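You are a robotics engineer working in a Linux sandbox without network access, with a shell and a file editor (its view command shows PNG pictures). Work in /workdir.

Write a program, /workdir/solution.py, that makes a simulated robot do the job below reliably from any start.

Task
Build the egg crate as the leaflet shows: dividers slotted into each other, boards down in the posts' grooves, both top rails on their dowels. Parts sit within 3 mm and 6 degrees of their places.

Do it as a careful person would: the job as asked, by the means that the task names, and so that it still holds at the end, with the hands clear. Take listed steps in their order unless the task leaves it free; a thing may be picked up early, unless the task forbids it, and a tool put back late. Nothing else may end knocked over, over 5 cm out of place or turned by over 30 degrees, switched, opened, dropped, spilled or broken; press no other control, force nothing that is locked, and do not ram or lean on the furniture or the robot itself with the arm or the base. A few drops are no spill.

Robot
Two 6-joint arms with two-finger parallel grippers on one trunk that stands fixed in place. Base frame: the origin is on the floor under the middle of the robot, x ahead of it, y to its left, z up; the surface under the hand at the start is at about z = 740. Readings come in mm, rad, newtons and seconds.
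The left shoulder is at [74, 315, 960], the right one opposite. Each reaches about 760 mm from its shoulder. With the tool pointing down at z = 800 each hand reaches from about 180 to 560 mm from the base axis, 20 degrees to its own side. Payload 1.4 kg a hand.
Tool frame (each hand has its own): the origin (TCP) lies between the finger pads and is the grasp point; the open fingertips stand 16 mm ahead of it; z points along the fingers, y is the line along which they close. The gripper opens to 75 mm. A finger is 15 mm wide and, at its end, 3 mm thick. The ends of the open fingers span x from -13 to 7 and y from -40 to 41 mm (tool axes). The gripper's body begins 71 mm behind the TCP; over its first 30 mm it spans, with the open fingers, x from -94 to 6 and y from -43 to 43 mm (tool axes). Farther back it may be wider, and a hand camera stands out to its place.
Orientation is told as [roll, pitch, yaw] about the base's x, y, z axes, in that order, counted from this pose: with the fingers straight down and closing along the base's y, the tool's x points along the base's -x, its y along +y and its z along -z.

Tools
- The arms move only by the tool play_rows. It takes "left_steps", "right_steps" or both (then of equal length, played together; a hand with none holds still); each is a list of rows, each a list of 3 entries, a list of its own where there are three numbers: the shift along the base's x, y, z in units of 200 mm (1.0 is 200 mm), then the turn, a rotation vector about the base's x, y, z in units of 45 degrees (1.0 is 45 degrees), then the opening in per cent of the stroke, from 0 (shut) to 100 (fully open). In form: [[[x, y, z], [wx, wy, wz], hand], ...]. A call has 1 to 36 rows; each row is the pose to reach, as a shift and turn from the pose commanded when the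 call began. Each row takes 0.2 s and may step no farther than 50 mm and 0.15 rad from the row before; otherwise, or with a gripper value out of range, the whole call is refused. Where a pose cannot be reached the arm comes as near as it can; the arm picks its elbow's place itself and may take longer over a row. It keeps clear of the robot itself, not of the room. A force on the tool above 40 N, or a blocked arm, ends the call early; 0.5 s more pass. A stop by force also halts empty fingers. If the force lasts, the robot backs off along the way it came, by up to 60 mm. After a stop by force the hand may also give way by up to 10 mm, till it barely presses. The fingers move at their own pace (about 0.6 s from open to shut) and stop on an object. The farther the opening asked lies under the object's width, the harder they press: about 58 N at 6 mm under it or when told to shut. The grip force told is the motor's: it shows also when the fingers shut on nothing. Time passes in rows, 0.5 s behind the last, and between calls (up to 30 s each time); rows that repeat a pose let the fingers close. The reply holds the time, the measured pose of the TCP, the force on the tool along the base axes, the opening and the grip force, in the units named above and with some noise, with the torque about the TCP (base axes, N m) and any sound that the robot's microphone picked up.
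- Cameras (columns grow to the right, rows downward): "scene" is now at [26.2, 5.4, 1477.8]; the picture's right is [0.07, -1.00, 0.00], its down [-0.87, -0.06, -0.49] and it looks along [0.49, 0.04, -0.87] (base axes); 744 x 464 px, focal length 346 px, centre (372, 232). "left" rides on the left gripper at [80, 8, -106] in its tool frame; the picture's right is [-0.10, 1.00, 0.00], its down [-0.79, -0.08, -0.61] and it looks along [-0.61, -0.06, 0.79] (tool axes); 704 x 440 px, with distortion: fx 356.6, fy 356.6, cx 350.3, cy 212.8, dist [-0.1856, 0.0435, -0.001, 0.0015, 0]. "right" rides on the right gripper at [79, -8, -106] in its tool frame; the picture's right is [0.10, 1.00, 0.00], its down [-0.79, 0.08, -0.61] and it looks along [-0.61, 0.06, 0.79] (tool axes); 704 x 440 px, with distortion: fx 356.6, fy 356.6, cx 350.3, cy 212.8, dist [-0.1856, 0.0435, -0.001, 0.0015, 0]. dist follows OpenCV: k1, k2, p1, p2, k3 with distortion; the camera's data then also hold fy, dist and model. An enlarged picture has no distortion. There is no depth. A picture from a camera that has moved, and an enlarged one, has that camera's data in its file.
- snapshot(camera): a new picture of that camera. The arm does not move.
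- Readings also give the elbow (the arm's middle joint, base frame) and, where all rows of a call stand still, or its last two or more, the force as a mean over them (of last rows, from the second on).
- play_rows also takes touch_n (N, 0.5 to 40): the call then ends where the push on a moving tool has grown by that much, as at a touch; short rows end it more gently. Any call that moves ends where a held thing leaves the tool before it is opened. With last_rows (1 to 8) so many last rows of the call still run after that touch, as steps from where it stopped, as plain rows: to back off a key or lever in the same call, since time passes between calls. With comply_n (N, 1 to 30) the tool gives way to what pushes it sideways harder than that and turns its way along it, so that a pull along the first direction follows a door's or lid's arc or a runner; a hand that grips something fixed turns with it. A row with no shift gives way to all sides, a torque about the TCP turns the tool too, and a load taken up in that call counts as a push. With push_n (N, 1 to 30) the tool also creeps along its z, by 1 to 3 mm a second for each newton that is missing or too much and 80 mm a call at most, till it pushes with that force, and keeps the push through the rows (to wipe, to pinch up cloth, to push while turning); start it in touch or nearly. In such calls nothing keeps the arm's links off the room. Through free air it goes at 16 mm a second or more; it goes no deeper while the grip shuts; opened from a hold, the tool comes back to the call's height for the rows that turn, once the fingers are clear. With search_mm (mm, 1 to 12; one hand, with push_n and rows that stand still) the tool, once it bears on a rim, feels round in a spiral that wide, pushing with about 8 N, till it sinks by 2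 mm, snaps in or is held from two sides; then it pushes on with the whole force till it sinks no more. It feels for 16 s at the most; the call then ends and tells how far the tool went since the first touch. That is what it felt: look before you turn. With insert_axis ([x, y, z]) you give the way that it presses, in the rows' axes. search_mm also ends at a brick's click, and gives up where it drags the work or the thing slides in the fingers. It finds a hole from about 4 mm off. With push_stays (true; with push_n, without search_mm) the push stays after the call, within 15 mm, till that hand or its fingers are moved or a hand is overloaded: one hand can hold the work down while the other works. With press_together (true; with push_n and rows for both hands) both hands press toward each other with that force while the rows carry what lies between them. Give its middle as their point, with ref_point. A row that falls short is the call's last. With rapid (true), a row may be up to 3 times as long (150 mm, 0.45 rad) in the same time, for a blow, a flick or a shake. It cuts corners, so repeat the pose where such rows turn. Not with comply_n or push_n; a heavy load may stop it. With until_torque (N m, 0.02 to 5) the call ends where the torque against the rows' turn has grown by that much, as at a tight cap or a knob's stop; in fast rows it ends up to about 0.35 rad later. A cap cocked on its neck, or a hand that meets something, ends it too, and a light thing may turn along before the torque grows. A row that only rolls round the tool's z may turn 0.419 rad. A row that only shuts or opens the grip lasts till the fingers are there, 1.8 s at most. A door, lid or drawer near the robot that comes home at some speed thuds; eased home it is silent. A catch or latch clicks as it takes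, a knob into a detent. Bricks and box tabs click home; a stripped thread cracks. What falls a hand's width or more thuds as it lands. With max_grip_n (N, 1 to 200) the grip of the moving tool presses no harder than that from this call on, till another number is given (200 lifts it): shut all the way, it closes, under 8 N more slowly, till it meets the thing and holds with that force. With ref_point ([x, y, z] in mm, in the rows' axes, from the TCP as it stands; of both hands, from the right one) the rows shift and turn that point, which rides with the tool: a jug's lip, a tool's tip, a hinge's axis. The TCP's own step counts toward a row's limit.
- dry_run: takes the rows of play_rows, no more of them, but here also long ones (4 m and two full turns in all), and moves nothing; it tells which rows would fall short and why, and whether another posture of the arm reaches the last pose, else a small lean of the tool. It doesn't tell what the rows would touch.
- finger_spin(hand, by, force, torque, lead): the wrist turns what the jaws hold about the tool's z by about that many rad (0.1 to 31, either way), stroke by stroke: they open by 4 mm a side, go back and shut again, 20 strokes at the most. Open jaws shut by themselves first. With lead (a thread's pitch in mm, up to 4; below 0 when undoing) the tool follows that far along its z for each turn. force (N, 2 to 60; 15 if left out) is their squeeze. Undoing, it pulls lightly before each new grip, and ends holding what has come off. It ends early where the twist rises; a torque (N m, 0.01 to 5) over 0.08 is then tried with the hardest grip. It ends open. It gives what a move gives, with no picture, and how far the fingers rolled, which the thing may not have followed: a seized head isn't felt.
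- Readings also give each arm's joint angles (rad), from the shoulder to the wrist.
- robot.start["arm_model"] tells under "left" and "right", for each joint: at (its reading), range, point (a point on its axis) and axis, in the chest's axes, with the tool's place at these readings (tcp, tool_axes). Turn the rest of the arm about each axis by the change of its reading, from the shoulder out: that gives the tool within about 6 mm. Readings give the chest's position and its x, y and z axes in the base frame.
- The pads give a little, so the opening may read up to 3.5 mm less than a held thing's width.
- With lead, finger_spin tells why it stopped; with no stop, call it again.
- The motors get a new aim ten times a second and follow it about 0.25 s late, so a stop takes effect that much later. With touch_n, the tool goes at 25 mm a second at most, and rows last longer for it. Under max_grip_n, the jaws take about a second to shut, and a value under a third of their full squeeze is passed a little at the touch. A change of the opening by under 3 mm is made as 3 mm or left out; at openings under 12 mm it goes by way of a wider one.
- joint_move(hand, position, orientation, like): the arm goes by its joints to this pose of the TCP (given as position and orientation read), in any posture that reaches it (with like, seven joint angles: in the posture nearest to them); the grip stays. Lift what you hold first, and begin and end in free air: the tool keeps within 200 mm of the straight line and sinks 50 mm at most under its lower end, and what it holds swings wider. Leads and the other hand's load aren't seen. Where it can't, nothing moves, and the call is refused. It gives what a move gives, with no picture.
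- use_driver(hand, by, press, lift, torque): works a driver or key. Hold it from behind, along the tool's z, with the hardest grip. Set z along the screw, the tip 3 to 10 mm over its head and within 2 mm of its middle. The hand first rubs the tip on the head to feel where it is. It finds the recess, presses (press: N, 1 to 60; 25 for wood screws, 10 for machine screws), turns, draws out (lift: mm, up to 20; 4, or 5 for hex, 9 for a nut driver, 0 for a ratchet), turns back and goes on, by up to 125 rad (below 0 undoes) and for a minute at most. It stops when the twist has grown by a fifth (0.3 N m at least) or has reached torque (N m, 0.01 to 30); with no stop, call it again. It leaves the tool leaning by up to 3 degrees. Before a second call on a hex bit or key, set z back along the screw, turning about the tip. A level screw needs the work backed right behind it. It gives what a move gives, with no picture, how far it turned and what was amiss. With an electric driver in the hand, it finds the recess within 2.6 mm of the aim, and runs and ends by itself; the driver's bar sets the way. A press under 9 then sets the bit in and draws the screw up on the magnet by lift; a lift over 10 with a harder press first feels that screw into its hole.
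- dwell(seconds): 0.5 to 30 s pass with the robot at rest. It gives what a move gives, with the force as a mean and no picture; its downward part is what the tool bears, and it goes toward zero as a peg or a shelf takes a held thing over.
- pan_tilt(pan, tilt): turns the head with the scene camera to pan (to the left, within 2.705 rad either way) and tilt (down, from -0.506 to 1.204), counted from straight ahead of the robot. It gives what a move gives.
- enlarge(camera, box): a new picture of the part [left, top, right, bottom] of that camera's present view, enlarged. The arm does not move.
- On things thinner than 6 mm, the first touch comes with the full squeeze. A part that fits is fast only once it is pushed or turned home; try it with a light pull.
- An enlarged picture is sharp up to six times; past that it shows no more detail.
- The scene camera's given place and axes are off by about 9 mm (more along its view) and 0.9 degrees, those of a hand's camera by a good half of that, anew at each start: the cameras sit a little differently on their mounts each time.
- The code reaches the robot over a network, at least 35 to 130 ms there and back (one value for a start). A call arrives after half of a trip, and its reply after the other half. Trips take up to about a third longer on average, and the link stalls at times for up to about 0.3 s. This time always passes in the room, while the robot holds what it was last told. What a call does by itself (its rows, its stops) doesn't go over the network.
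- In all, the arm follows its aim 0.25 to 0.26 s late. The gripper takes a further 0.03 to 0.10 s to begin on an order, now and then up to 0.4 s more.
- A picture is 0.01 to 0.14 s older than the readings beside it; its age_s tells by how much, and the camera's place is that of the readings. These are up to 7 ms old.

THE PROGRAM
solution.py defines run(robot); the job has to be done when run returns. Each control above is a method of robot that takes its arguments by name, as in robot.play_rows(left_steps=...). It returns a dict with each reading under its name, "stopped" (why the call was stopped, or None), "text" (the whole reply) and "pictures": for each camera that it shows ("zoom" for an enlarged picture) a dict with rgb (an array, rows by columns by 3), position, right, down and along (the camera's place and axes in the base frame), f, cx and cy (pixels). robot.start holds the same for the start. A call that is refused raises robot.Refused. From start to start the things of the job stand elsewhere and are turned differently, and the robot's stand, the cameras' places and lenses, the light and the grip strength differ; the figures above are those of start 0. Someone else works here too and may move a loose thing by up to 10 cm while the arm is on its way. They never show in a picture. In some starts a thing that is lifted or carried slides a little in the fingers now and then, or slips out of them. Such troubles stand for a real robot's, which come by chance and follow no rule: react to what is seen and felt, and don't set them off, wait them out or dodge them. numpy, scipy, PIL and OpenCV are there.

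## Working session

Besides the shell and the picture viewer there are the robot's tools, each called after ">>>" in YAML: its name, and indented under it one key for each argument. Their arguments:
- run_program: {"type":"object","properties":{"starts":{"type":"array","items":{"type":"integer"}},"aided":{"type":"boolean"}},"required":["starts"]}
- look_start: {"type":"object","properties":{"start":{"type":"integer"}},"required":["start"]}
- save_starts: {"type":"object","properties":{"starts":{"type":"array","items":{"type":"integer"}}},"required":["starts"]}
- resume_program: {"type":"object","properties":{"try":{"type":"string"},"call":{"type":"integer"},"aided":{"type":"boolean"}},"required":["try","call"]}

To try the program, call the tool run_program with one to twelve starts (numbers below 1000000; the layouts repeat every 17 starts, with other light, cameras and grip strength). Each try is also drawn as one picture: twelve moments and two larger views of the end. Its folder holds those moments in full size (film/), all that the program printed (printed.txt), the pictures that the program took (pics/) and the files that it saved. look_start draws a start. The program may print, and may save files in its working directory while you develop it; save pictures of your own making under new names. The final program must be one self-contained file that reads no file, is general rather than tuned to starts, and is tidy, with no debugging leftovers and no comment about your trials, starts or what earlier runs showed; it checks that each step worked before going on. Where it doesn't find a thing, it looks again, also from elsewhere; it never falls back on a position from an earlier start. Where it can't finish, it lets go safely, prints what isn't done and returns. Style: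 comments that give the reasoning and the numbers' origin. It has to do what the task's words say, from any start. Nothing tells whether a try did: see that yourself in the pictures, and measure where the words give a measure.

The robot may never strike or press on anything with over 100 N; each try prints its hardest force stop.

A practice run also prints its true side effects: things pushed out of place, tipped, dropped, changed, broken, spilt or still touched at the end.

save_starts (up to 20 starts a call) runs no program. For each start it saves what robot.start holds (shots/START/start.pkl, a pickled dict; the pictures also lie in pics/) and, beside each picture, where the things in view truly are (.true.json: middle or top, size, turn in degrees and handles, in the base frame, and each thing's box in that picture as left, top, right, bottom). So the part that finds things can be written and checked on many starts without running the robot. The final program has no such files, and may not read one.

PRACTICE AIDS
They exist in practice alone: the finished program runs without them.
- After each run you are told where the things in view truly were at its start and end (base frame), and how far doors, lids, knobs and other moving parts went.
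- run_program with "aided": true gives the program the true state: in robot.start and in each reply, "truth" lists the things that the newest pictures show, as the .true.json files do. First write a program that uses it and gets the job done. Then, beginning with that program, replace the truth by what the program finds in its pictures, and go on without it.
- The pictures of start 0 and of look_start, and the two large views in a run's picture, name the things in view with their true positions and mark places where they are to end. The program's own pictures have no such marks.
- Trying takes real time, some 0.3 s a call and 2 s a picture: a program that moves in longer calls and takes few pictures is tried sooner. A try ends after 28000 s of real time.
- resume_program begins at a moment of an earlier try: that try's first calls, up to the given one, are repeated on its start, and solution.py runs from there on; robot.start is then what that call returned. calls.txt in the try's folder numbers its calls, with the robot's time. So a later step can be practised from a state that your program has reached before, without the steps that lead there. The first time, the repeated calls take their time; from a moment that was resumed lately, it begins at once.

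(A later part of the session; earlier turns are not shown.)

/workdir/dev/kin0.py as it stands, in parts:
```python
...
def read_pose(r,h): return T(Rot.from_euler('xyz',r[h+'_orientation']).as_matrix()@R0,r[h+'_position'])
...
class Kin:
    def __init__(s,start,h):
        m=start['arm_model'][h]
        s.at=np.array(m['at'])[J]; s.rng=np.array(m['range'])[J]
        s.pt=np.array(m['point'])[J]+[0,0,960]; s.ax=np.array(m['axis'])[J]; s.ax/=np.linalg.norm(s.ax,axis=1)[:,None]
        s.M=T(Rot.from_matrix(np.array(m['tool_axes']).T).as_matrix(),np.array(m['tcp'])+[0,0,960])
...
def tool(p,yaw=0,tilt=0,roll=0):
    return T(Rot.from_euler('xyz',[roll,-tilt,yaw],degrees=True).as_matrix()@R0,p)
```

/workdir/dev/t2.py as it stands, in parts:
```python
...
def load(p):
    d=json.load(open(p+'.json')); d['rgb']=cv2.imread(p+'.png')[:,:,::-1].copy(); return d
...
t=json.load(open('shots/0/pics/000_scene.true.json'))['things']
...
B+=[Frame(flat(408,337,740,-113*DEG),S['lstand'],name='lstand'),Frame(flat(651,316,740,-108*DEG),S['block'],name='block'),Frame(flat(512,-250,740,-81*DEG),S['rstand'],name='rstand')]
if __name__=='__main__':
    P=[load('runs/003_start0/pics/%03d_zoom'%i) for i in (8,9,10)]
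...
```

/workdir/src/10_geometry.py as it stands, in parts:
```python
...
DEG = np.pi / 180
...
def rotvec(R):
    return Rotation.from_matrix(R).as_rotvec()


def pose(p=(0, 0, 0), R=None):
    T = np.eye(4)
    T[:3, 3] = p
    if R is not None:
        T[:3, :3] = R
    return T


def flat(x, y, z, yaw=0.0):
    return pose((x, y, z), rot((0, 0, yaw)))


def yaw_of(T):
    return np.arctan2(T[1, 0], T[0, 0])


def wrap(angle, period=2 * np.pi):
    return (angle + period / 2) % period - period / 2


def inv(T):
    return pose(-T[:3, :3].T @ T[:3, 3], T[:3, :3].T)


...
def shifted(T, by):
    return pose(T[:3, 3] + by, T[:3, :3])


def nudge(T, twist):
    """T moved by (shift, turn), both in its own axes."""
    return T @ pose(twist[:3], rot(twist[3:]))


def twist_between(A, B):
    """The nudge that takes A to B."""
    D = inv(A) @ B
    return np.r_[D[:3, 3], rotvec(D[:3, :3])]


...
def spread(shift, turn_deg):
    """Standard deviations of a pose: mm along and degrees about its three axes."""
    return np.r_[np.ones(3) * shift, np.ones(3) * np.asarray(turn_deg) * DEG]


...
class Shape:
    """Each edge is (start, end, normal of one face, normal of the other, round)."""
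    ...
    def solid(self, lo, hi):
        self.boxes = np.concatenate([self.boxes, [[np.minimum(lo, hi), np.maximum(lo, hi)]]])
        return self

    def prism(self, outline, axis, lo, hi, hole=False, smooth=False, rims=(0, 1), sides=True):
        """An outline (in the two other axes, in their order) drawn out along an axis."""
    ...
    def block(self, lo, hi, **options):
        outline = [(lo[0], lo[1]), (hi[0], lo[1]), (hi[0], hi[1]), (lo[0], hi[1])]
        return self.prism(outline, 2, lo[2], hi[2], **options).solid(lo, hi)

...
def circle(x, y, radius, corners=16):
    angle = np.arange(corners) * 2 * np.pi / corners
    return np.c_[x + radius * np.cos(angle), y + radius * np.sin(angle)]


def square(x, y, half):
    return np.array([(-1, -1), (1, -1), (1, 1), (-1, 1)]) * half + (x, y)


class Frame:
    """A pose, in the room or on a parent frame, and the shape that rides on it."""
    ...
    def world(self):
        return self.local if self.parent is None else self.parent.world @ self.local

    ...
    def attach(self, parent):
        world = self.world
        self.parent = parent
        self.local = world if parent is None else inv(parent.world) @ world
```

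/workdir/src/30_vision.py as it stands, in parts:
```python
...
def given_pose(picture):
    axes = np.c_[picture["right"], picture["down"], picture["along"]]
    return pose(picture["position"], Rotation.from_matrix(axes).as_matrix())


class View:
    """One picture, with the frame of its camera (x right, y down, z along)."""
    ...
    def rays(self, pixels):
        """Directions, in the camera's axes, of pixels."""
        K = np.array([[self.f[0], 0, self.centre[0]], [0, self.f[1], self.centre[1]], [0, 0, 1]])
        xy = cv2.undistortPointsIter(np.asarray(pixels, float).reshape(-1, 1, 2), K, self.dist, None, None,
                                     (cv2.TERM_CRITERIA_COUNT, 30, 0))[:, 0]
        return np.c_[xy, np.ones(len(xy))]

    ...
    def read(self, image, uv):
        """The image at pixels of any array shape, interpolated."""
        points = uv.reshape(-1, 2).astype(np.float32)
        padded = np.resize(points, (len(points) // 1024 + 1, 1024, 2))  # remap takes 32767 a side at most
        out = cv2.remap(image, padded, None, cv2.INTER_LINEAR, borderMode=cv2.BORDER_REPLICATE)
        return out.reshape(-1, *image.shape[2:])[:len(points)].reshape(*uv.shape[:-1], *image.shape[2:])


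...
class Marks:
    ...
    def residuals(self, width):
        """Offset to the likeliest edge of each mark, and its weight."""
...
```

View /workdir/dev/a.png

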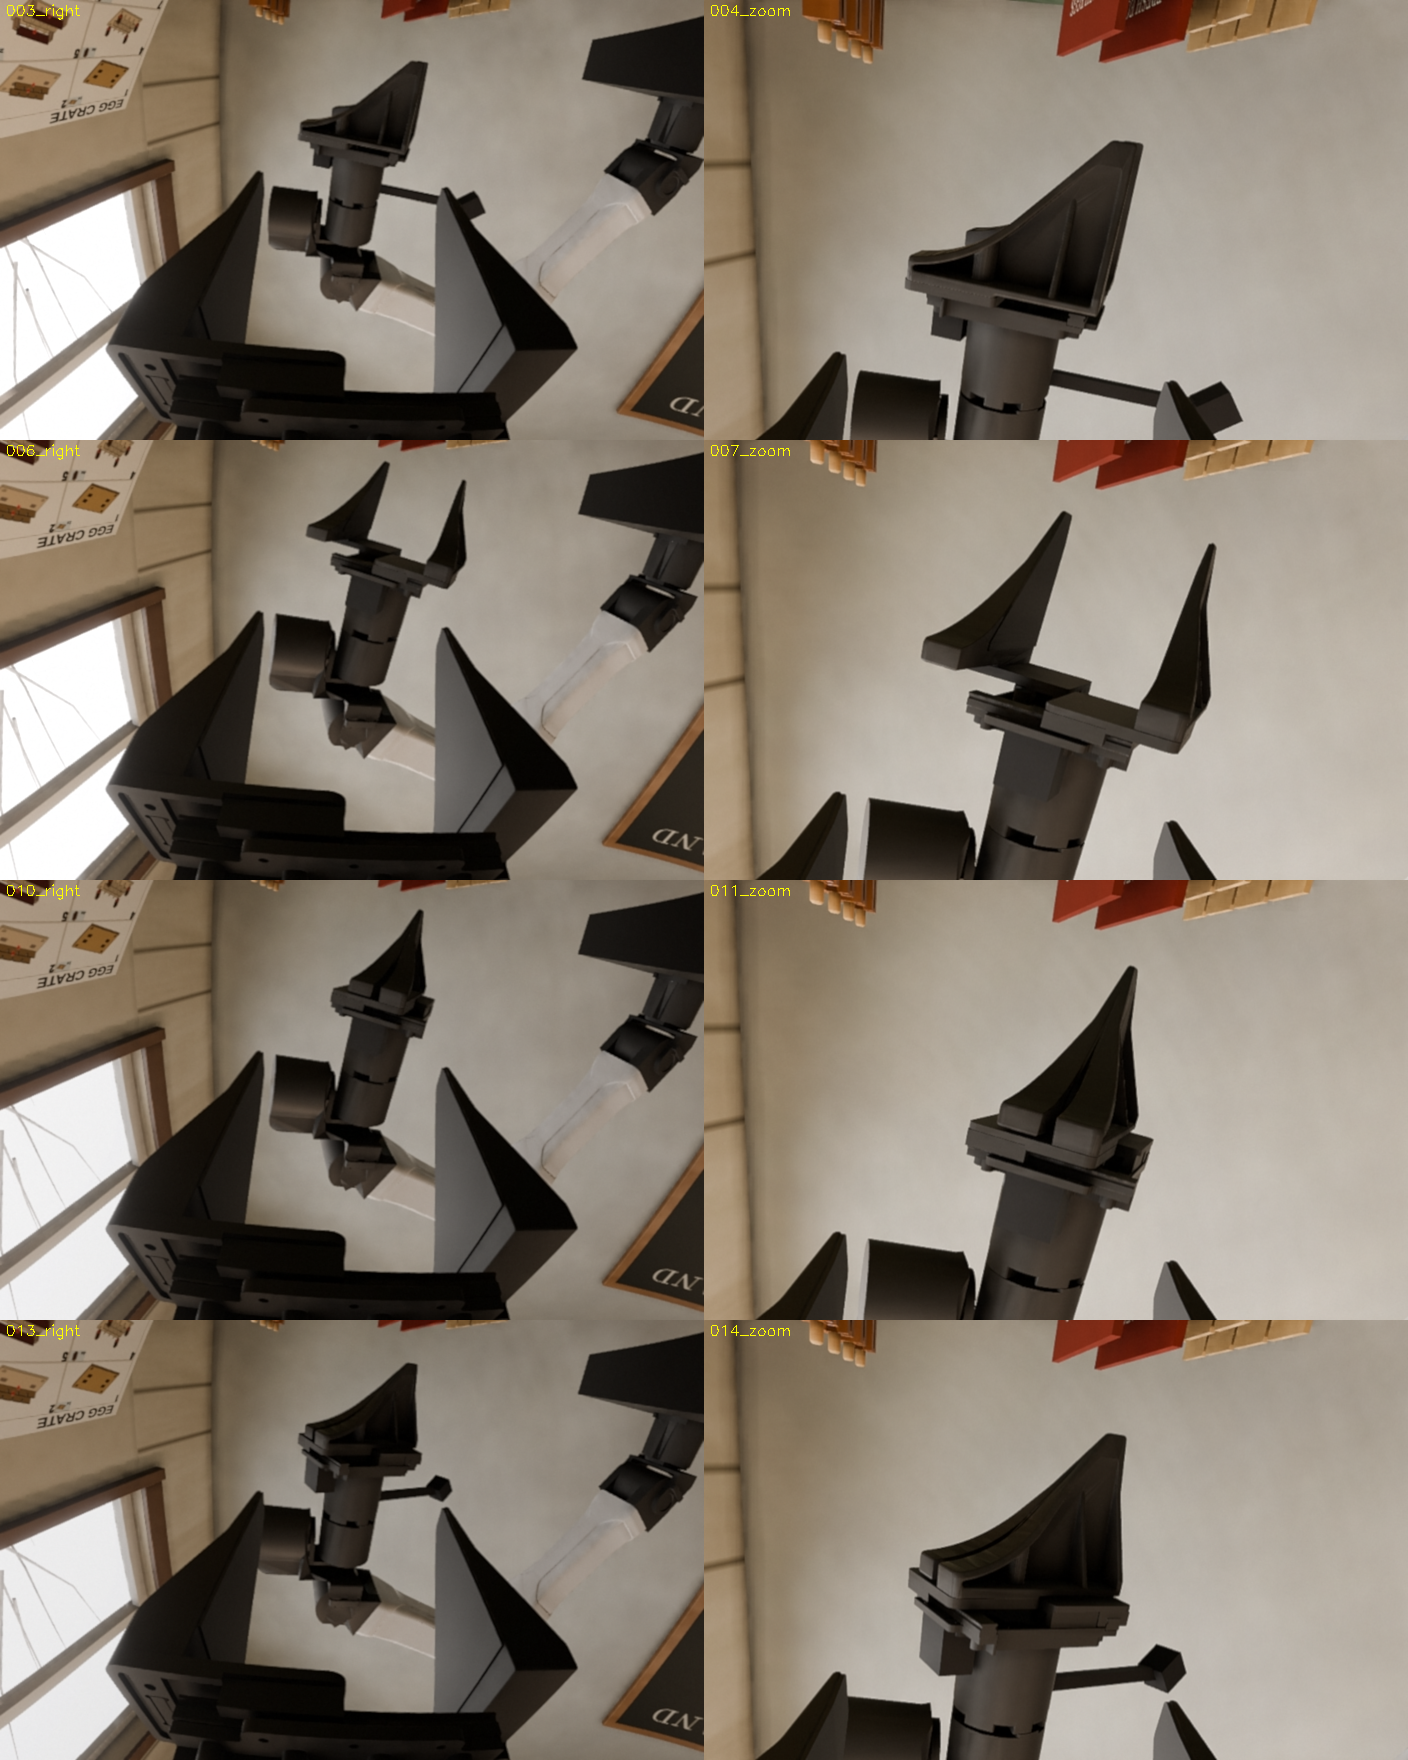

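```bash
cd /workdir && cat > dev/t9.py <<'E'
exec(open('dev/t2.py').read().split("S=shapes")[0])
import sys; sys.path.insert(0,'dev')
from kin0 import read_pose
M={}
for h in('left','right'):
    ms=[]
    for i in range(17):
        s=pickle.load(open(f'shots/{i}/start.pkl','rb')); p=s['pictures'][h]
        m=inv(read_pose(s,h))@given_pose(p); ms.append(np.r_[m[:3,3],rotvec(m[:3,:3])/DEG,p['f'],p['cx'],p['cy'],s[h+'_gripper_width']])
        if i==0: M[h]=m; print(p.keys())
    print(h,np.mean(ms,0),np.std(ms,0))
v=View(load('runs/010_start0/pics/006_left'),Frame(M['left']))
def tri(a,b,side):
    r=v.rays([a,b])@M['left'][:3,:3].T; o=M['left'][:3,3]
    A=np.c_[r[0],-r[1]]; t,res=np.linalg.lstsq(A,np.array([0,side*37.45,0]),rcond=None)[:2]
    return o+t[1]*r[1],np.sqrt(res)
for n,a,b,sd in[('Ltip',(251,168.7),(344.5,158.7),-1),('Lknee',(218.3,210.3),(328,198.3),-1),('Lsh',(122.2,304.9),(253,303),-1),('Lbase',(108.7,328.7),(244.5,331),-1),('Lbasein',(174.1,330.7),(329,334),-1),
 ('Rtip',(445.3,151.4),(349.5,158.3),1),('Rknee',(477.2,183.7),(365.3,195.3),1),('Rsh',(578,264.5),(431.8,280),1),('Rseam',(605,308.7),(450.3,327),1),('Rbar',(360,337),(200,341),1)]:
    print(n,*tri(a,b,sd))
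for n,p,x in [('rail',(194,379),0),('rail',(541,362),0),('r2',(184,424),0),('r2',(552,402),0)]:
    r=v.rays([p])[0]@M['left'][:3,:3].T; o=M['left'][:3,3]; print(n,o+r*(x-o[0])/r[0])
E
python3 dev/t9.py
```

```text
dict_keys(['position', 'right', 'down', 'along', 'f', 'cx', 'cy', 'fy', 'dist', 'model', 'age_s', 'rgb'])
left [  81.01    7.46 -106.58  -28.47  -31.4    91.74  356.6   350.3   212.8    75.01] [0.81 0.19 0.69 0.06 0.05 0.05 0.   0.   0.   0.08]
dict_keys(['position', 'right', 'down', 'along', 'f', 'cx', 'cy', 'fy', 'dist', 'model', 'age_s', 'rgb'])
right [  79.34   -7.58 -107.14  -30.58  -27.74   81.08  356.6   350.3   212.8    75.01] [0.17 0.2  0.2  0.06 0.08 0.05 0.   0.   0.   0.08]
Ltip [14.05 -0.82 14.01] [0.46]
Lknee [ 15.6   -5.65 -13.8 ] [0.95]
Lsh [ 15.16 -22.12 -54.22] [0.06]
Lbase [ 14.66 -22.79 -61.86] [0.3]
Lbasein [ 14.04  -3.38 -62.95] [1.38]
Rtip [13.15  1.03 15.62] [0.25]
Rknee [ 13.09   6.28 -10.22] [0.98]
Rsh [ 15.23  21.01 -50.49] [0.25]
Rseam [ 12.38  23.36 -62.18] [0.06]
Rbar [ 12.99 -34.13 -63.43] [0.01]
rail [  0.   -40.4  -66.68]
rail [  0.    46.27 -66.93]
r2 [  0.   -39.58 -78.57]
r2 [  0.    45.29 -77.12]
```

```bash
cd /workdir
cat > src/20_parts.py <<'E'
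# ----------------------------------------------------------------------------
# The kit. All sizes were measured in enlarged pictures; the order and the places are the leaflet's.
# Boards, dividers and rails have their origin in the middle of the lower edge, x along, z up.
# ----------------------------------------------------------------------------
TABLE = 740.0
FLOOR_TOP = TABLE + 18
POST_X, POST_Y, POST_HEIGHT, TENON, DOWEL = 105.0, 79.0, 70.0, 14.0, 13.0
CLIP_X, CLIP_Y, CLIP_HEIGHT = 78.0, 26.0, 10.0
SLOT_X, SLOT_DEPTH, DIVIDER_HEIGHT, BOARD_HEIGHT = 52.0, 26.0, 50.0, 68.0
SIGNS = [(1, 1), (-1, 1), (-1, -1), (1, -1)]


def floor_shape():
    """Origin in the middle of the top face; four sockets and four pairs of chamfered clips."""
    shape = Shape().block((-125, -99, -18), (125, 99, 0), rims=(1,))
    cheek = np.array([(2.4, 0), (7, 0), (7, CLIP_HEIGHT), (3.9, CLIP_HEIGHT), (2.4, 7)])
    for a, b in SIGNS:
        shape.prism(square(a * POST_X, b * POST_Y, 7.4), 2, -15, 0, hole=True, rims=(1,), sides=False)
        x, y = a * CLIP_X, b * CLIP_Y
        for c in (-1, 1):
            shape.prism(cheek * (c, 1) + (y, 0), 0, x - 12, x + 12)
            shape.solid((x - 12, y + c * 2.4, 0), (x + 12, y + c * 7, 7))
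            shape.solid((x - 12, y + c * 3.9, 0), (x + 12, y + c * 7, CLIP_HEIGHT))
    return shape


def divider_shape(half, slots, open_up):
    """The slots are 4.8 wide, with mouths chamfered by 1.5 over 3.5."""
    def level(below_mouth):
        return DIVIDER_HEIGHT - below_mouth if open_up else below_mouth

    notch = [(-3.9, 0), (-2.4, 3.5), (-2.4, SLOT_DEPTH), (2.4, SLOT_DEPTH), (2.4, 3.5), (3.9, 0)]
    outline = [(half, DIVIDER_HEIGHT), (-half, DIVIDER_HEIGHT), (-half, 0)]
    outline += [(x + dx, depth) for x in slots for dx, depth in notch] + [(half, 0)]
    shape = Shape().prism([(x, level(depth)) for x, depth in outline], 1, -2, 2)
    shape.solid((-half, -2, level(DIVIDER_HEIGHT)), (half, 2, level(SLOT_DEPTH)))
    teeth = [-half] + [x + dx for x in slots for dx in (-2.4, 2.4)] + [half]
    for a, b in zip(teeth[::2], teeth[1::2]):
        shape.solid((a, -2, 0), (b, 2, DIVIDER_HEIGHT))
    return shape


def post_shape():
    """Origin in the middle of the shoulder; the grooves, 6 deep, are in the +x and +y faces."""
    def section(g):
        return [(-12, -12), (12, -12), (12, -g), (6, -g), (6, g), (12, g),
                (12, 12), (g, 12), (g, 6), (-g, 6), (-g, 12), (-12, 12)]

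    top = POST_HEIGHT
    shape = Shape().prism(section(3.4), 2, 0, top - 3, rims=(0,))
    shape.prism(section(4.6), 2, 0, top, rims=(1,), sides=False)
    for lo, hi in [((-12, -12), (6, 6)), ((-12, -12), (12, -3.4)), ((-12, -12), (-3.4, 12)), ((3.4, 3.4), (12, 12))]:
        shape.solid((*lo, 0), (*hi, top))
    shape.prism(circle(0, 0, 4.5, 24), 2, top, top + DOWEL - 1.4, smooth=True, rims=())
    shape.prism(circle(0, 0, 3.1), 2, top, top + DOWEL, rims=(1,), sides=False)
    shape.solid((-3.6, -3.6, top), (3.6, 3.6, top + DOWEL - 1))
    shape.prism(square(0, 0, 7), 2, 3 - TENON, 0, rims=())
    return shape.solid((-7, -7, -TENON), (7, 7, 0))


def rail_shape():
    shape = Shape().block((-94, -12, 0), (94, 12, 14))
    for y in (-POST_Y, POST_Y):
        shape.prism(circle(y, 0, 4.9), 2, 0, 14, hole=True, sides=False)
    return shape


class Kind:
    """A kind of part: its shape, its colour, its main box and its places on the floor."""

    def __init__(self, name, shape, colour, length, thickness, height, places):
        self.name, self.shape, self.colour, self.places = name, shape, colour, places
        self.half, self.thickness, self.height = length / 2, thickness, height


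def board_shape(length):
    return Shape().block((-length / 2, -3, 0), (length / 2, 3, BOARD_HEIGHT))


QUARTER = np.pi / 2
FLOOR = Kind("floor", floor_shape(), "wood", 250, 198, 0, [])
LONG = Kind("long divider", divider_shape(100, (-SLOT_X, 0, SLOT_X), True), "wood", 200, 4, DIVIDER_HEIGHT,
            [flat(0, y, 0) for y in (-CLIP_Y, CLIP_Y)])
CROSS = Kind("cross divider", divider_shape(74, (-CLIP_Y, CLIP_Y), False), "wood", 148, 4, DIVIDER_HEIGHT,
             [flat(x, 0, 0, QUARTER) for x in (0, -SLOT_X, SLOT_X)])
# Each post turns its grooves towards its two neighbours.
POST = Kind("post", post_shape(), "orange", 24, 24, POST_HEIGHT,
            [flat(a * POST_X, b * POST_Y, 0, (i + 2) * QUARTER) for i, (a, b) in enumerate(SIGNS)])
SIDE = Kind("side board", board_shape(197), "red", 197, 6, BOARD_HEIGHT, [flat(0, y, 0) for y in (-POST_Y, POST_Y)])
END = Kind("end board", board_shape(145), "red", 145, 6, BOARD_HEIGHT,
           [flat(x, 0, 0, QUARTER) for x in (-POST_X, POST_X)])
RAIL = Kind("top rail", rail_shape(), "orange", 188, 24, 14,
            [flat(x, 0, POST_HEIGHT, QUARTER) for x in (-POST_X, POST_X)])
LEAFLET = [LONG, CROSS, POST, SIDE, END, RAIL]


class Thing(Frame):
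    """A part or a rack. A part rides on its rack, on the hand that holds it or on the floor."""

    def __init__(self, kind, local, parent=None):
        super().__init__(local, kind.shape, parent, kind.name)
        self.kind, self.place = kind, None


class Rack:
    """A kind of rack: its shape and what stands in it, as (kind, pose in the rack)."""

    def __init__(self, name, shape, stock):
        self.name, self.shape, self.stock = name, shape, stock


def stand(name, kinds):
    """A plate of 8 with a pair of ribs every 38, which leaves a board 0.7 of play a side."""
    half = 19 * len(kinds)
    shape, stock = Shape().block((-60, -half, 0), (60, half, 8), rims=(1,)), []
    for i, kind in enumerate(kinds):
        y, gap = 38 * i + 19 - half, kind.thickness / 2 + 0.7
        for side in (-1, 1):
            near, far = sorted((y + side * gap, y + side * (gap + 8)))
            shape.block((-50, near, 8), (50, far, 22), rims=(1,))
        stock.append((kind, flat(0, y, 8)))
    return Rack(name, shape, stock)


RACKS = [stand("short stand", [LONG, LONG, SIDE, SIDE]),
         stand("long stand", [CROSS, CROSS, CROSS, END, END]),
         Rack("post block", Shape().block((-115, -28, 0), (115, 28, 16), rims=(1,)),
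              [(POST, flat(58 * i - 87, 0, 16, -QUARTER * (1 + i % 2))) for i in range(4)])]
E
cat > src/40_kinematics.py <<'E'
# ----------------------------------------------------------------------------
# The arm's geometry. Joints, alike for both arms and all 0 with the upper arm upright and the rest
# ahead: turn about z, three pitches about y, the wrist's swing about z, the roll about the tool.
# Lengths and ranges are those of robot.start["arm_model"].
# ----------------------------------------------------------------------------
LINKS = np.array([(0, 0, 0), (20, 0, 0), (0, 0, 264), (245, 0, 60), (74, 0, 0), (0, 0, 0)], float)
AXES = [2, 1, 1, 1, 2, 0]
FLANGE = pose((166.3, 0, -44), [(0, 0, 1), (0, 1, 0), (-1, 0, 0)])
# The elbow stops 15 degrees short of straight, the turn where the arm would pass the trunk.
LOW = np.array([-110, -88, -62, -88, -88, -118]) * DEG
HIGH = np.array([110, 118, 84, 88, 88, 118]) * DEG
DOWN = np.diag([-1.0, 1.0, -1.0])  # the tool's axes at orientation [0, 0, 0]


def about(axis, angle):
    """Poses that turn about a coordinate axis, for angles of any array shape."""
    T = np.tile(np.eye(4), (*np.shape(angle), 1, 1))
    i, j = (axis + 1) % 3, (axis + 2) % 3
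    T[..., i, i] = T[..., j, j] = np.cos(angle)
    T[..., j, i] = np.sin(angle)
    T[..., i, j] = -np.sin(angle)
    return T


def chain(shoulder, q):
    """The poses of the six links and of the tool."""
    frames, T = [], shoulder
    for i in range(6):
        T = T @ pose(LINKS[i]) @ about(AXES[i], q[..., i])
        frames.append(T)
    return frames + [T @ FLANGE]


def joints_for(shoulder, tool):
    """The joint angles, elbow up, for tool poses; out of reach the elbow comes out beyond its range."""
    T = inv(shoulder) @ tool @ inv(FLANGE)
    x, y, z = np.moveaxis(T[..., :3, 3], -1, 0)
    turn = np.arctan2(y, x)
    R = about(2, -turn) @ T
    # The pitch is counted from straight down, so that it never has to wrap.
    pitch = QUARTER + np.arctan2(-R[..., 0, 0], -R[..., 2, 0])
    swing = np.arcsin(np.clip(R[..., 1, 0], -1, 1))
    roll = np.arctan2(-R[..., 1, 2], R[..., 1, 1])
    out = np.hypot(x, y) - LINKS[1, 0] - LINKS[4, 0] * np.cos(pitch)
    up = z + LINKS[4, 0] * np.sin(pitch)
    upper, fore = LINKS[2, 2], np.linalg.norm(LINKS[3])
    cosine = (out ** 2 + up ** 2 - upper ** 2 - fore ** 2) / (2 * upper * fore)
    bend = np.arccos(np.clip(cosine, -1, 1)) - np.maximum(cosine - 1, 0)
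    lean = np.arctan2(out, up) - np.arctan2(fore * np.sin(bend), upper + fore * np.cos(bend))
    elbow = bend - np.arctan2(LINKS[3, 0], LINKS[3, 2])
    return np.stack([turn, lean, elbow, pitch - lean - elbow, swing, roll], -1)


def headroom(q):
    """How far the nearest joint is from the end of its range."""
    return np.minimum(q - LOW, HIGH - q).min(-1)


def point_slopes(frames, points):
    """The velocities of points on the tool for each joint: points by 3 by 6."""
    axes = np.array([T[:3, axis] for T, axis in zip(frames, AXES)])
    origins = np.array([T[:3, 3] for T in frames[:6]])
    return np.cross(axes, np.reshape(points, (-1, 1, 3)) - origins).transpose(0, 2, 1)


def tool_pose(p, heading, tilt):
    """Fingers down and leaning by tilt towards the heading; the camera is on the other side."""
    return pose(p, rot((0, 0, heading)) @ rot((0, -tilt, 0)) @ DOWN)


# ----------------------------------------------------------------------------
# The gripper's outline in the tool's axes, measured in pictures of the hands
# ----------------------------------------------------------------------------
STROKE, TIP = 75.0, 16.0
# A finger is a plate, straight on the camera's side at x = 7: z, its far edge's x, its thickness.
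FINGER = np.array([(TIP, -7, 2.0), (-11, -28, 6.0), (-40, -52, 17), (-52, -68, 21.5), (-65, -92, 23.3), (-73, -94, 23.3)])
CAMERA = pose((80, 0, -106))


def gripper_balls(opening):
    """Balls (x, y, z, radius) that cover the hand, small and close together at the fingertips."""
    balls = []
    for z in (16, 12, 8, 3, -2, -8, -14, -21, -28, -36, -45, -55):
        far, thick = (np.interp(-z, -FINGER[:, 0], FINGER[:, k]) for k in (1, 2))
        for x in np.linspace(far, 7, 4 if z > 0 else 6):
            balls += [(x, side * (opening / 2 + y), z, 0) for side in (-1, 1) for y in (0, thick)]
    wide = max(opening / 2 + 12, 32)
    balls += [(x, y, -78, 14) for x in (-82, -57, -31, -5) for y in np.linspace(-wide, wide, 4)]
    balls += [(-44, 0, z, 42) for z in (-120, -160, -200)]
    balls += [(x, 0, -120, 10) for x in (15, 35, 55)] + [(85, 0, -112, 22)]
    return np.array(balls)


def arm_balls(frames):
    """Balls that cover the upper arm and the forearm."""
    shoulder, elbow, wrist = (frames[i][..., :3, 3] for i in (1, 2, 3))
    centres = [a + (b - a) * s for a, b in ((shoulder, elbow), (elbow, wrist)) for s in (0.25, 0.5, 0.75, 1)]
    centres = np.stack(centres, -2)
    return np.concatenate([centres, np.full((*centres.shape[:-1], 1), 55.0)], -1)


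def carried(tools, balls):
    """Balls in the tool's axes, brought to tool poses."""
    centres = balls[:, :3] @ np.swapaxes(tools[..., :3, :3], -1, -2) + tools[..., None, :3, 3]
    return np.concatenate([centres, np.broadcast_to(balls[:, 3:], (*centres.shape[:-1], 1))], -1)


def clearance(balls, bodies, table=TABLE, enough=30.0):
    """The smallest gap between each set of balls and the table or the bodies' boxes."""
    row = balls.reshape(-1, 4)
    gap = np.minimum(row[:, 2] - row[:, 3] - table, enough)
    for body in bodies:
        T, boxes = body.world, body.shape.boxes
        lo, hi = boxes[:, 0].min(0), boxes[:, 1].max(0)
        local = (row[:, :3] - T[:3, 3]) @ T[:3, :3]
        near = np.flatnonzero((np.maximum(lo - local, local - hi).max(1) < row[:, 3] + enough))
        for lo, hi in boxes if len(near) else []:
            beyond = np.maximum(lo - local[near], local[near] - hi)
            distance = np.linalg.norm(np.maximum(beyond, 0), axis=1) + np.minimum(beyond.max(1), 0)
            gap[near] = np.minimum(gap[near], distance - row[near, 3])
    return gap.reshape(balls.shape[:-1]).min(-1)
E
cat > dev/base.py <<'E'
import json,pickle,time,glob,sys
for f in sorted(glob.glob('/workdir/src/*.py')): exec(compile(open(f).read(),f,'exec'))
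np.set_printoptions(precision=2,suppress=True,linewidth=170)
def load(p):
    d=json.load(open(p+'.json')); d['rgb']=cv2.imread(p+'.png')[:,:,::-1].copy(); return d
def draw(view,marks,scale=1):
    im=cv2.resize(view.rgb[:,:,::-1],None,fx=scale,fy=scale,interpolation=cv2.INTER_LINEAR).copy()
    if view.blind is not None:
        b=cv2.resize(view.blind,im.shape[1::-1],interpolation=cv2.INTER_NEAREST)>0; im[b]=im[b]*.7+(70,0,0)
    m=[m for m in marks if m.view is view]
    if m:
        m=m[0]
        w=m.residuals(1.)[1] if hasattr(m,'sure') else np.ones(len(m.uv))
        for p,ww in zip(m.uv,w):
            cv2.circle(im,tuple((((p+.5)*scale-.5)*8).round().astype(int)),6,(0,255,0) if ww>.15 else (255,0,255),-1,cv2.LINE_AA,3)
    return im
KINDS={'egg crate floor':(FLOOR,758),'corner post':(POST,756),'long divider':(LONG,748),'long side board':(SIDE,748),'end board':(END,748),'top rail':(RAIL,740),'cross divider':(CROSS,748)}
def truth_things(t):
    T=[Thing(KINDS[x['name']][0],flat(*x['centre'][:2],KINDS[x['name']][1],x['yaw']*DEG)) for x in t if x['name'] in KINDS]
    for r in RACKS:
        ps=[p for p in T if p.kind in [k for k,_ in r.stock]]
        if len(ps)!=len(r.stock): continue
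        c=np.mean([p.world[:2,3] for p in ps],0)
        yaw=yaw_of(ps[0].world) if r.name!='post block' else yaw_of(max(ps,key=lambda p:p.world[1,3]).world)+QUARTER
        rk=Thing(r,flat(*c,740,yaw)); T.append(rk)
        for p in ps: p.attach(rk)
    return T
def layout(i): return truth_things(json.load(open(f'/workdir/shots/{i}/pics/000_scene.true.json'))['things'])
E
cat > dev/t10.py <<'E'
exec(open('dev/base.py').read())
for i in (0,3,7,12):
  s=pickle.load(open(f'shots/{i}/start.pkl','rb'))
  for h,sd in(('left',1),('right',-1)):
    m=s['arm_model'][h]
    T=pose(s[h+'_position'],Rotation.from_euler('xyz',s[h+'_orientation']).as_matrix()@DOWN)
    S=pose((60,300*sd,960)); q=joints_for(S,T)
    print(h,q,s[h+'_joint angles'],np.abs(chain(S,q)[-1]-T).max(),m['point'][0],m['point'][1][2],s['chest position'])
print(s['left_position'],s['left_orientation'])
for i in range(17):
    T=layout(i); print(i,len(T),[(p.kind.name[:4],*p.local[:2,3].round().astype(int).tolist(),round(yaw_of(p.local)/DEG)) for p in T if p.parent is not None and i in(0,5,9)])
E
python3 dev/t10.py
```

```text
left [ 0.82  0.39 -0.13  1.29  0.02  0.8 ] [-0.817, 0.389, 0.0, 1.438, 1.288, 1.59, -0.805] 2.2737367544323206e-13 [60.0, 300.0, -40.9] 0.0 [0.0, 0.0, 960.0]
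right [-0.39  0.12  0.23  1.25 -0.   -0.38] [-0.394, 0.119, 0.0, 1.798, 1.251, 1.573, -0.38] 1.1368683772161603e-13 [60.0, -300.0, -40.9] 0.0 [0.0, 0.0, 960.0]
left [-0.23  0.17 -0.    1.39 -0.01 -0.22] [0.234, 0.168, 0.0, 1.567, 1.389, 1.562, 0.222] 1.1368683772161603e-13 [60.0, 300.0, -40.9] 0.0 [0.0, 0.2, 960.0]
right [-0.43  0.11  0.24  1.25 -0.01 -0.41] [-0.429, 0.115, 0.0, 1.812, 1.251, 1.585, -0.412] 5.684341886080802e-14 [60.0, -300.0, -40.9] 0.0 [0.0, 0.2, 960.0]
left [ 0.82  0.39 -0.13  1.3   0.01  0.81] [-0.822, 0.384, 0.0, 1.443, 1.295, 1.578, -0.808] 1.1368683772161603e-13 [60.0, 300.0, -40.9] 0.0 [0.0, 0.1, 960.1]
right [ 0.75  0.24 -0.06  1.36 -0.01  0.73] [0.745, 0.244, 0.0, 1.504, 1.365, 1.583, 0.733] 2.842170943040401e-14 [60.0, -300.0, -40.9] 0.0 [0.0, 0.1, 960.1]
left [-0.15  0.24  0.06  1.26  0.   -0.15] [0.15, 0.241, 0.0, 1.634, 1.257, 1.574, 0.145] 5.684341886080802e-14 [60.0, 300.0, -40.9] 0.0 [-0.2, 0.1, 959.9]
right [-0.41  0.12  0.09  1.38  0.   -0.39] [-0.408, 0.119, 0.0, 1.66, 1.375, 1.567, -0.394] 5.684341886080802e-14 [60.0, -300.0, -40.9] 0.0 [-0.2, 0.1, 959.9]
[349.6, 250.2, 959.3] [0.002, -0.01, -0.005]
0 19 [('post', -87, 1, -90), ('post', -29, 0, -180), ('post', 29, 0, -90), ('post', 87, 0, -180), ('long', 0, -57, 0), ('side', 0, 19, 0), ('end ', 0, 38, 0), ('long', 0, -19, 0), ('side', 0, 57, 0), ('end ', 0, 76, 0), ('cros', 0, -76, 0), ('cros', 0, -38, 0), ('cros', 0, 0, 0)]
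1 19 []
2 19 []
3 16 []
4 19 []
5 19 [('post', -87, 0, -90), ('post', -29, 0, -180), ('post', 29, 0, -90), ('post', 87, 0, -180), ('long', 0, -57, 0), ('side', 0, 19, 0), ('end ', 0, 38, 0), ('long', 0, -19, 0), ('side', 0, 57, 0), ('end ', 0, 76, 0), ('cros', 0, -76, 0), ('cros', 0, -38, 0), ('cros', 0, 0, 0)]
6 17 []
7 19 []
8 19 []
9 17 [('long', 1, -56, 0), ('side', 0, 19, 0), ('end ', 0, 38, 0), ('long', 0, -19, 0), ('side', -1, 56, 0), ('end ', 0, 77, 0), ('cros', 0, -76, 0), ('cros', 0, -38, 0), ('cros', 0, 0, 0)]
10 17 []
11 19 []
12 16 []
13 17 []
14 19 []
15 19 []
16 19 []
```

```bash
cd /workdir && cat > dev/t11.py <<'E'
exec(open('dev/base.py').read())
SH={'left':pose((60,300,960)),'right':pose((60,-300,960))}
def grasps(kind):
    out=[]
    heads=[0,np.pi] if kind is not POST else [k*QUARTER for k in range(4)]
    for hd in heads:
        for t in range(-20,61,5):
            for x in ([0] if kind is POST else np.arange(-5,6)*13.):
                if abs(x)>kind.half-15 and x: continue
                for d in {RAIL:[10],POST:[26]}.get(kind,[16,22]):
                    tt=t*DEG
                    z=kind.height-d+TIP*np.cos(tt)+7*abs(np.sin(tt))
                    back=(TIP-6)*np.sin(tt)
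                    out.append((tool_pose((x-back*np.cos(hd),-back*np.sin(hd),z),hd,tt),hd,t,x,d))
    return out
if __name__=='__main__':
  for i in range(17):
    T=layout(i); s=''
    for kind in LEAFLET:
        g=grasps(kind); G=np.array([x[0] for x in g]); tl=np.array([x[2] for x in g]); xs=np.array([x[3] for x in g])
        h='left' if kind in(LONG,POST,SIDE) else 'right'
        s+=' | '+kind.name[:4]
        for p in sorted([p for p in T if p.kind is kind],key=lambda p:p.world[0,3]):
            W=p.world@G; U=shifted(p.world,(0,0,30))@G
            hr=np.minimum(headroom(joints_for(SH[h],W)),headroom(joints_for(SH[h],U)))
            others=[o for o in T if o is not p and (kind in(RAIL,POST) or LEAFLET.index(o.kind)>=LEAFLET.index(kind) if o.kind in LEAFLET else True)]
            c=clearance(carried(W,gripper_balls(kind.thickness+14)),others)
            ok=(hr>4*DEG)&(c>2.5)
            s+=' %s'%(f'{tl[ok].min()}..{tl[ok].max()}' if ok.any() else f'NO({hr[c>2.5].max()/DEG:.0f})')
    print(i,s)
E
python3 dev/t11.py
```

```text
0  | long -20..60 -20..60 | cros -20..60 -20..60 -20..60 | post 25..60 30..60 35..45 40..60 | side -20..60 -20..60 | end  -20..60 NO(-17) | top  -20..50 -20..50
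1  | long -20..60 -20..60 | cros -20..60 -20..60 -20..60 | post 30..60 30..60 35..60 35..60 | side -20..60 -20..60 | end  -20..60 -20..60 | top  -20..50 -20..50
2  | long -20..60 -20..60 | cros -20..60 -20..60 -20..60 | post 25..40 30..60 35..60 45..60 | side -20..60 -20..60 | end  -20..60 -20..60 | top  -20..50 -15..50
3  | long -20..60 -20..60 | cros -20..60 -20..60 -20..60 | post 25..40 25..60 | side -20..60 -20..60 | end  -20..60 -20..60 | top  -20..50 -20..50
4  | long -20..60 -20..60 | cros -20..60 -20..60 -20..60 | post -20..60 10..60 20..60 35..60 | side -20..60 -20..60 | end  -20..60 -20..60 | top  -20..50 -20..50
5  | long -20..60 -20..60 | cros -20..60 -20..60 -20..60 | post -20..60 -20..60 20..40 30..60 | side -20..60 -20..60 | end  -20..55 NO(-16) | top  -20..50 -20..50
6  | long -20..60 -20..60 | cros -20..60 -20..60 NO(-21) | post -20..60 -20..60 -20..40 | side -20..60 -20..60 | end  NO(-41) NO(-59) | top  -15..50 -20..50
7  | long -20..60 -20..60 | cros -20..60 -20..60 -20..60 | post -20..60 -20..60 -20..60 0..60 | side -20..60 -20..60 | end  -20..60 -20..60 | top  -20..50 -20..50
8  | long -20..60 -20..60 | cros -20..60 -20..60 -20..60 | post -20..50 -20..60 -20..40 -20..60 | side -20..60 -20..60 | end  -20..60 NO(-9) | top  -20..50 -5..50
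9  | long -20..60 -20..60 | cros -20..55 -20..60 -20..60 | post -20..40 -20..60 -20..60 | side -20..60 -20..60 | end  -20..60 -20..60 | top  -10..50 -20..50
10  | long -20..60 -20..60 | cros -20..60 -20..60 -20..60 | post 25..60 30..60 35..60 | side -20..60 -20..60 | end  -20..60 NO(-16) | top  -20..50 -20..50
11  | long -20..60 -20..60 | cros -20..60 -20..60 -20..60 | post -20..50 -20..50 -20..40 -20..40 | side -20..60 -20..60 | end  60..60 NO(-27) | top  -20..50 -20..50
12  | long -20..60 -20..60 | cros -20..60 -20..60 -20..60 | post 30..60 35..60 | side -20..60 -20..60 | end  -20..40 NO(-27) | top  -20..50 -20..50
13  | long -20..60 -20..60 | cros -20..60 -20..60 -20..60 | post 20..60 20..60 25..60 | side -20..60 -20..60 | end  -20..60 NO(-3) | top  -20..50 NO(-30)
14  | long -20..55 -20..55 | cros -20..60 -20..60 -20..55 | post 15..60 15..50 15..40 -20..60 | side -20..60 -20..60 | end  NO(-28) NO(-46) | top  -20..50 -20..50
15  | long -20..60 -20..60 | cros -20..60 -20..60 -20..60 | post -20..60 -20..60 -20..60 -20..60 | side -20..60 -20..60 | end  -20..60 -20..60 | top  -20..50 -20..50
16  | long -20..60 -20..60 | cros -20..60 -20..60 -20..60 | post -20..60 -20..60 30..60 40..60 | side -20..60 -20..60 | end  -20..60 -20..60 | top  -20..50 -20..50
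```

```bash
cd /workdir && cat > src/45_arm.py <<'E'
# ----------------------------------------------------------------------------
# Driving a soft arm with friction, whose readings are off by degrees
# ----------------------------------------------------------------------------
ROW = 0.2
# Measured on the arms: how far a joint trails its command in steady motion, the shortest pulse
# that moves it at all, and the share of the rest of a pulse that it then follows.
TRAIL = np.array([0.42, 1.5, 0.9, 1.35, 1.15, 0.7]) * DEG
BREAKAWAY = np.array([0.7, 1.6, 1.15, 1.25, 1.25, 1.0]) * DEG
FOLLOWS = np.array([0.6, 0.85, 0.75, 0.65, 0.65, 0.65])
STIFFNESS = np.array([80, 80, 80, 10, 10, 10]) * 1000.0  # N mm per rad, from the give under known loads
PLAY = np.array([0.16, 0, 0, 0, 0.09, 0.1]) * DEG  # gravity takes up the play of the three pitch joints
SUBSETS = (np.arange(1, 64)[:, None] >> np.arange(6)) & 1 > 0


class Halt(Exception):
    """Something that the step in hand cannot go on from."""


class Lost(Halt):
    """The held part has left the fingers."""


def gravity_torques(frames):
    """The weight's torque on each joint in N m, with rough masses: it only scales the fitted sag."""
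    at = [T[..., :3, 3] for T in frames]
    hand = at[6] - 40 * frames[6][..., :3, 0] - 85 * frames[6][..., :3, 2]
    loads = [(1, (at[1] + at[2]) / 2, 0.0137), (2, (at[2] + at[3]) / 2, 0.0098), (3, (at[3] + at[4]) / 2, 0.0044),
             (4, at[4], 0.0039), (5, hand, 0.0069)]
    return np.stack([sum((np.cross(c - at[j], -EZ * weight) * frames[j][..., :3, AXES[j]]).sum(-1)
                         for link, c, weight in loads if link >= j) for j in range(6)], -1)


class Arm:
    def __init__(self, robot, name):
        self.robot, self.name = robot, name
        self.side = 1 if name == "left" else -1
        x, y, _ = robot.start["arm_model"][name]["point"][0]
        self.shoulder = pose((x, y, round(robot.start["chest position"][2])))
        # The readings' errors, estimated from pictures as the work goes on: joint offsets, sag per
        # N m, the place of the shoulder and that of the fingers on the flange.
        self.errors = np.zeros(24)
        self.errors[9] = 0.4 * DEG
        self.doubt = np.diag(np.r_[np.full(6, 1.8 * DEG), np.array([0.01, 0.1, 0.15, 0.4, 0.3, 0.3]) * DEG,
                                   spread(7, 0.5), spread(1.5, 0.4)] ** 2)
        self.breakaway = np.array([BREAKAWAY, BREAKAWAY])  # for turning forth and back
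        self.hand, self.held, self.grip = Frame(np.eye(4)), None, 100.0
        self.q = self.aim = None
        self.slack = np.zeros(6)
        self.read(robot.start)
        self.aim, self.in_step = self.q, False
        given = inv(chain(self.shoulder, self.q)[-1]) @ given_pose(robot.start["pictures"][name])
        self.camera = Frame(given, parent=self.hand)

    # -- where the hand truly is
    def bias(self, q, errors):
        return errors[:6] + errors[6:12] * gravity_torques(chain(self.shoulder, q)) + self.slack

    def links(self, q, errors=None):
        """The true poses of the links and the tool at the readings q."""
        errors = self.errors if errors is None else errors
        frames = chain(nudge(self.shoulder, errors[12:18]), q + self.bias(q, errors))
        return frames[:6] + [nudge(frames[6], errors[18:])]

    def solve(self, tools):
        """The readings at which the tool truly has these poses."""
        q = joints_for(nudge(self.shoulder, self.errors[12:18]), tools @ inv(nudge(np.eye(4), self.errors[18:])))
        return q - self.bias(q - self.errors[:6], self.errors)

    def error_slopes(self):
        here = self.links(self.q)[-1]
        return np.array([twist_between(here, self.links(self.q, self.errors + 1e-4 * e)[-1])
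                         for e in np.eye(24)]).T * 1e4

    def hand_doubt(self):
        H = self.error_slopes()
        return H @ self.doubt @ H.T

    def learn(self, covariance):
        """Takes over the hand's pose as fitted to pictures, with hand_doubt() as its prior (a Kalman step)."""
        H = self.error_slopes()
        prior = H @ self.doubt @ H.T
        gain = self.doubt @ H.T @ np.linalg.inv(prior)
        self.doubt = self.doubt - gain @ (prior - covariance) @ gain.T
        for _ in range(2):
            self.errors = self.errors + gain @ twist_between(self.links(self.q)[-1], self.hand.local)

    def read(self, reply):
        R = Rotation.from_euler("xyz", reply[self.name + "_orientation"]).as_matrix() @ DOWN
        before, self.q = self.q, joints_for(self.shoulder, pose(reply[self.name + "_position"], R))
        self.width = reply[self.name + "_gripper_width"]
        if before is not None:
            moved = self.q - before
            self.slack = np.clip(self.slack - moved, -PLAY, PLAY)
            # What the model leaves out, about 0.1 degrees a joint, changes as the arm moves.
            self.doubt[:6, :6] += np.eye(6) * (0.1 * DEG) ** 2 * min(1, 0.002 + np.abs(moved).max() / 0.3)
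        self.hand.local = self.links(self.q)[-1]

    # -- commands
    def play(self, aims, **options):
        """Commands one row for each set of joint angles. Tells whether all rows ran."""
        limit = 3 if options.get("rapid") else 1
        rows = []
        for aim in np.clip(aims, LOW - [0, 0, 6 * DEG, 0, 0, 0], HIGH):
            last = rows[-1] if rows else self.aim
            step = twist_between(*chain(self.shoulder, np.array([last, aim]))[-1])
            parts = int(max(np.linalg.norm(step[:3]) / 47, np.linalg.norm(step[3:]) / 0.14) / limit) + 1
            rows += [last + (aim - last) * (i + 1) / parts for i in range(parts)]
        for i in range(0, len(rows), 36):
            origin, *tools = chain(self.shoulder, np.array([self.aim] + rows[i:i + 36]))[-1]
            steps = [[((T[:3, 3] - origin[:3, 3]) / 200).tolist(),
                      (rotvec(T[:3, :3] @ origin[:3, :3].T) / (45 * DEG)).tolist(), self.grip] for T in tools]
            reply = self.robot.play_rows(**{self.name + "_steps": steps}, **options)
            self.read(reply)
            self.aim = rows[i:i + 36][-1]
            if reply["stopped"]:
                print(f"The {self.name} arm stopped: {reply['stopped']}")
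                self.aim, self.in_step = self.q, False
                return False
        return True

    def synchronise(self):
        """Rows count from the commanded pose, which no reading tells; a joint move sets it anew."""
        T = chain(self.shoulder, self.q)[-1]
        try:
            reply = self.robot.joint_move(hand=self.name, position=T[:3, 3].tolist(),
                                          orientation=Rotation.from_matrix(T[:3, :3] @ DOWN).as_euler("xyz").tolist())
        except self.robot.Refused:
            return
        self.aim, self.in_step = self.q, True
        self.read(reply)

    def open_to(self, opening):
        self.grip = float(np.clip(100 * opening / STROKE, 0, 100))
        return self.play([self.q] * 3)

    def follow(self, path, speed=200.0, push=np.zeros(6)):
        """Runs through joint angles at about speed mm/s, each command ahead by what friction holds back."""
        path = np.vstack([self.q, path])
        tools = chain(self.shoulder, path)[-1]
        legs = np.maximum(np.linalg.norm(np.diff(tools[:, :3, 3], axis=0), axis=1),
                          np.abs(np.diff(path, axis=0)).max(1) * 330)
        way = np.r_[0, np.cumsum(legs + 1e-6)]
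        count = int(way[-1] / (speed * ROW)) + 3
        pace = np.minimum(np.minimum(np.arange(count), np.arange(count)[::-1]) + 0.7, 2.5)
        marks = np.r_[0, np.cumsum(pace)] / pace.sum() * way[-1]
        q = np.stack([np.interp(marks, way, joint) for joint in path.T], 1)
        # A joint that has next to no way to go is better left sticking.
        left = np.array([q[min(i + 3, count)] - q[max(i - 3, 0)] for i in range(1, count + 1)])
        lead = TRAIL * np.sign(np.diff(q, axis=0)) * (np.abs(left) > 0.15 * DEG)
        return self.play(np.vstack([q[1:] + lead, q[-1] + lead[-1], q[-1]]) + push)

    def line(self, start, goal, count=8):
        """Joint angles along the straight way between two true tool poses."""
        turn = rotvec(goal[:3, :3] @ start[:3, :3].T)
        return self.solve(np.array([pose(start[:3, 3] + s * (goal[:3, 3] - start[:3, 3]), rot(s * turn) @ start[:3, :3])
                                    for s in np.arange(1, count + 1) / count]))

    def glide(self, goal, speed=60.0, **options):
        return self.follow(self.line(self.hand.world, goal), speed, **options)

    def pressing(self, force, point):
        """The lead of the joints' commands that makes a point of the hand exert a force."""
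        return force @ point_slopes(self.links(self.q), point)[0] / STIFFNESS

    def pulse(self, change):
        """Moves joints by little: a short command past their friction, then back to where they should be."""
        way = (change < 0).astype(int), np.arange(6)
        size = (self.breakaway[way] + np.abs(change) / FOLLOWS) * (change != 0)
        before = self.q
        done = self.play([before + np.sign(change) * size] * 2 + [before + change], rapid=True)
        short = (np.abs(change) - (self.q - before) * np.sign(change)) * (change != 0)
        stuck = (change != 0) & (np.abs(self.q - before) < 0.08 * DEG)
        self.breakaway[way] += np.clip(0.4 * short / FOLLOWS, -0.25 * DEG, 0.25 * DEG) + 0.05 * DEG * stuck
        self.breakaway = np.clip(self.breakaway, 0.5 * BREAKAWAY, 1.7 * BREAKAWAY)
        return done

    def settle(self, goal, measure, pulses=12):
        """Pulses the tool towards goal till measure @ (its twist from there) is within 1 in every row."""
        for attempt in range(pulses + 1):
            miss = measure @ twist_between(goal, self.hand.world)
            if np.abs(miss).max() < 1 or attempt == pulses:
                return np.abs(miss).max()
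            frames = self.links(self.q)
            axes = np.array([T[:3, axis] for T, axis in zip(frames, AXES)]).T
            slopes = measure @ np.vstack([goal[:3, :3].T @ point_slopes(frames, frames[6][:3, 3])[0],
                                          goal[:3, :3].T @ axes])
            # Every joint that moves adds its own scatter, so as few are moved as will do.
            options = []
            for used in SUBSETS:
                A = slopes[:, used]
                reach = (A * A).sum(0)
                change = np.zeros(6)
                change[used] = -np.linalg.solve(A.T @ A + np.diag(0.04 * reach + 1.0), A.T @ miss)
                scatter = (reach * ((0.1 * DEG) ** 2 + (0.2 * change[used]) ** 2)).sum()
                options.append((((miss + slopes @ change) ** 2).sum() + scatter, change))
            if not self.pulse(min(options, key=lambda option: option[0])[1]):
                return np.inf
E
cat > dev/build.sh <<'E'
#!/bin/bash
# build.sh [extra files...] : solution.py from src/*.py (+ dev extras)
cd /workdir; : > solution.py
first=1
for f in src/*.py "$@"; do [ $first = 1 ] || printf '\n\n' >> solution.py; first=0; cat $f >> solution.py; done
python3 -m py_compile solution.py && wc -l solution.py
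E
chmod +x dev/build.sh
cat > dev/e10.py <<'E'
import pickle
np.set_printoptions(precision=2,suppress=True,linewidth=170)
def run(robot):
    A=[Arm(robot,h) for h in('left','right')]
    for a in A:
        a.synchronise(); print('sync',a.in_step,(a.q-a.aim)/DEG)
        g=a.solve(tool_pose((230,520*a.side,950),50*DEG*a.side,0))
        a.follow([g]); print('park',(a.q-g)/DEG)
    P=[robot.snapshot(camera='scene')]
    r=robot.pan_tilt(pan=0.0,tilt=0.98); print(r['clock'],list(r['pictures']))
    P.append(robot.snapshot(camera='scene'))
    for box in([60,40,400,320],[340,40,680,320]): P.append(robot.enlarge(camera='scene',box=box))
    pickle.dump([robot.start]+P,open('log.pkl','wb'))
    a=A[0]; rng=np.random.default_rng(0)
    W=np.diag(1/np.r_[.6,.6,2,np.array([.7,.7,.35])*DEG])
    for i in range(5):
        G=tool_pose((380+rng.uniform(-50,50),150+rng.uniform(-50,50),940),rng.uniform(-1,0),rng.uniform(0,.4))
        g=a.solve(G); a.follow([g]); print('go',(a.q-g)/DEG)
        G=shifted(G,(0,0,-30)); a.glide(G); print(' glide',(a.q-a.solve(G))/DEG,twist_between(G,a.hand.world)/spread(1,1))
        n=[0]; f=a.pulse
        def p(c): n[0]+=1; return f(c)
        a.pulse=p; print(' settle',a.settle(G,W,20),n); a.pulse=f
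    print(a.breakaway/DEG)
E
dev/build.sh dev/e10.py
```

```text
902 solution.py
```

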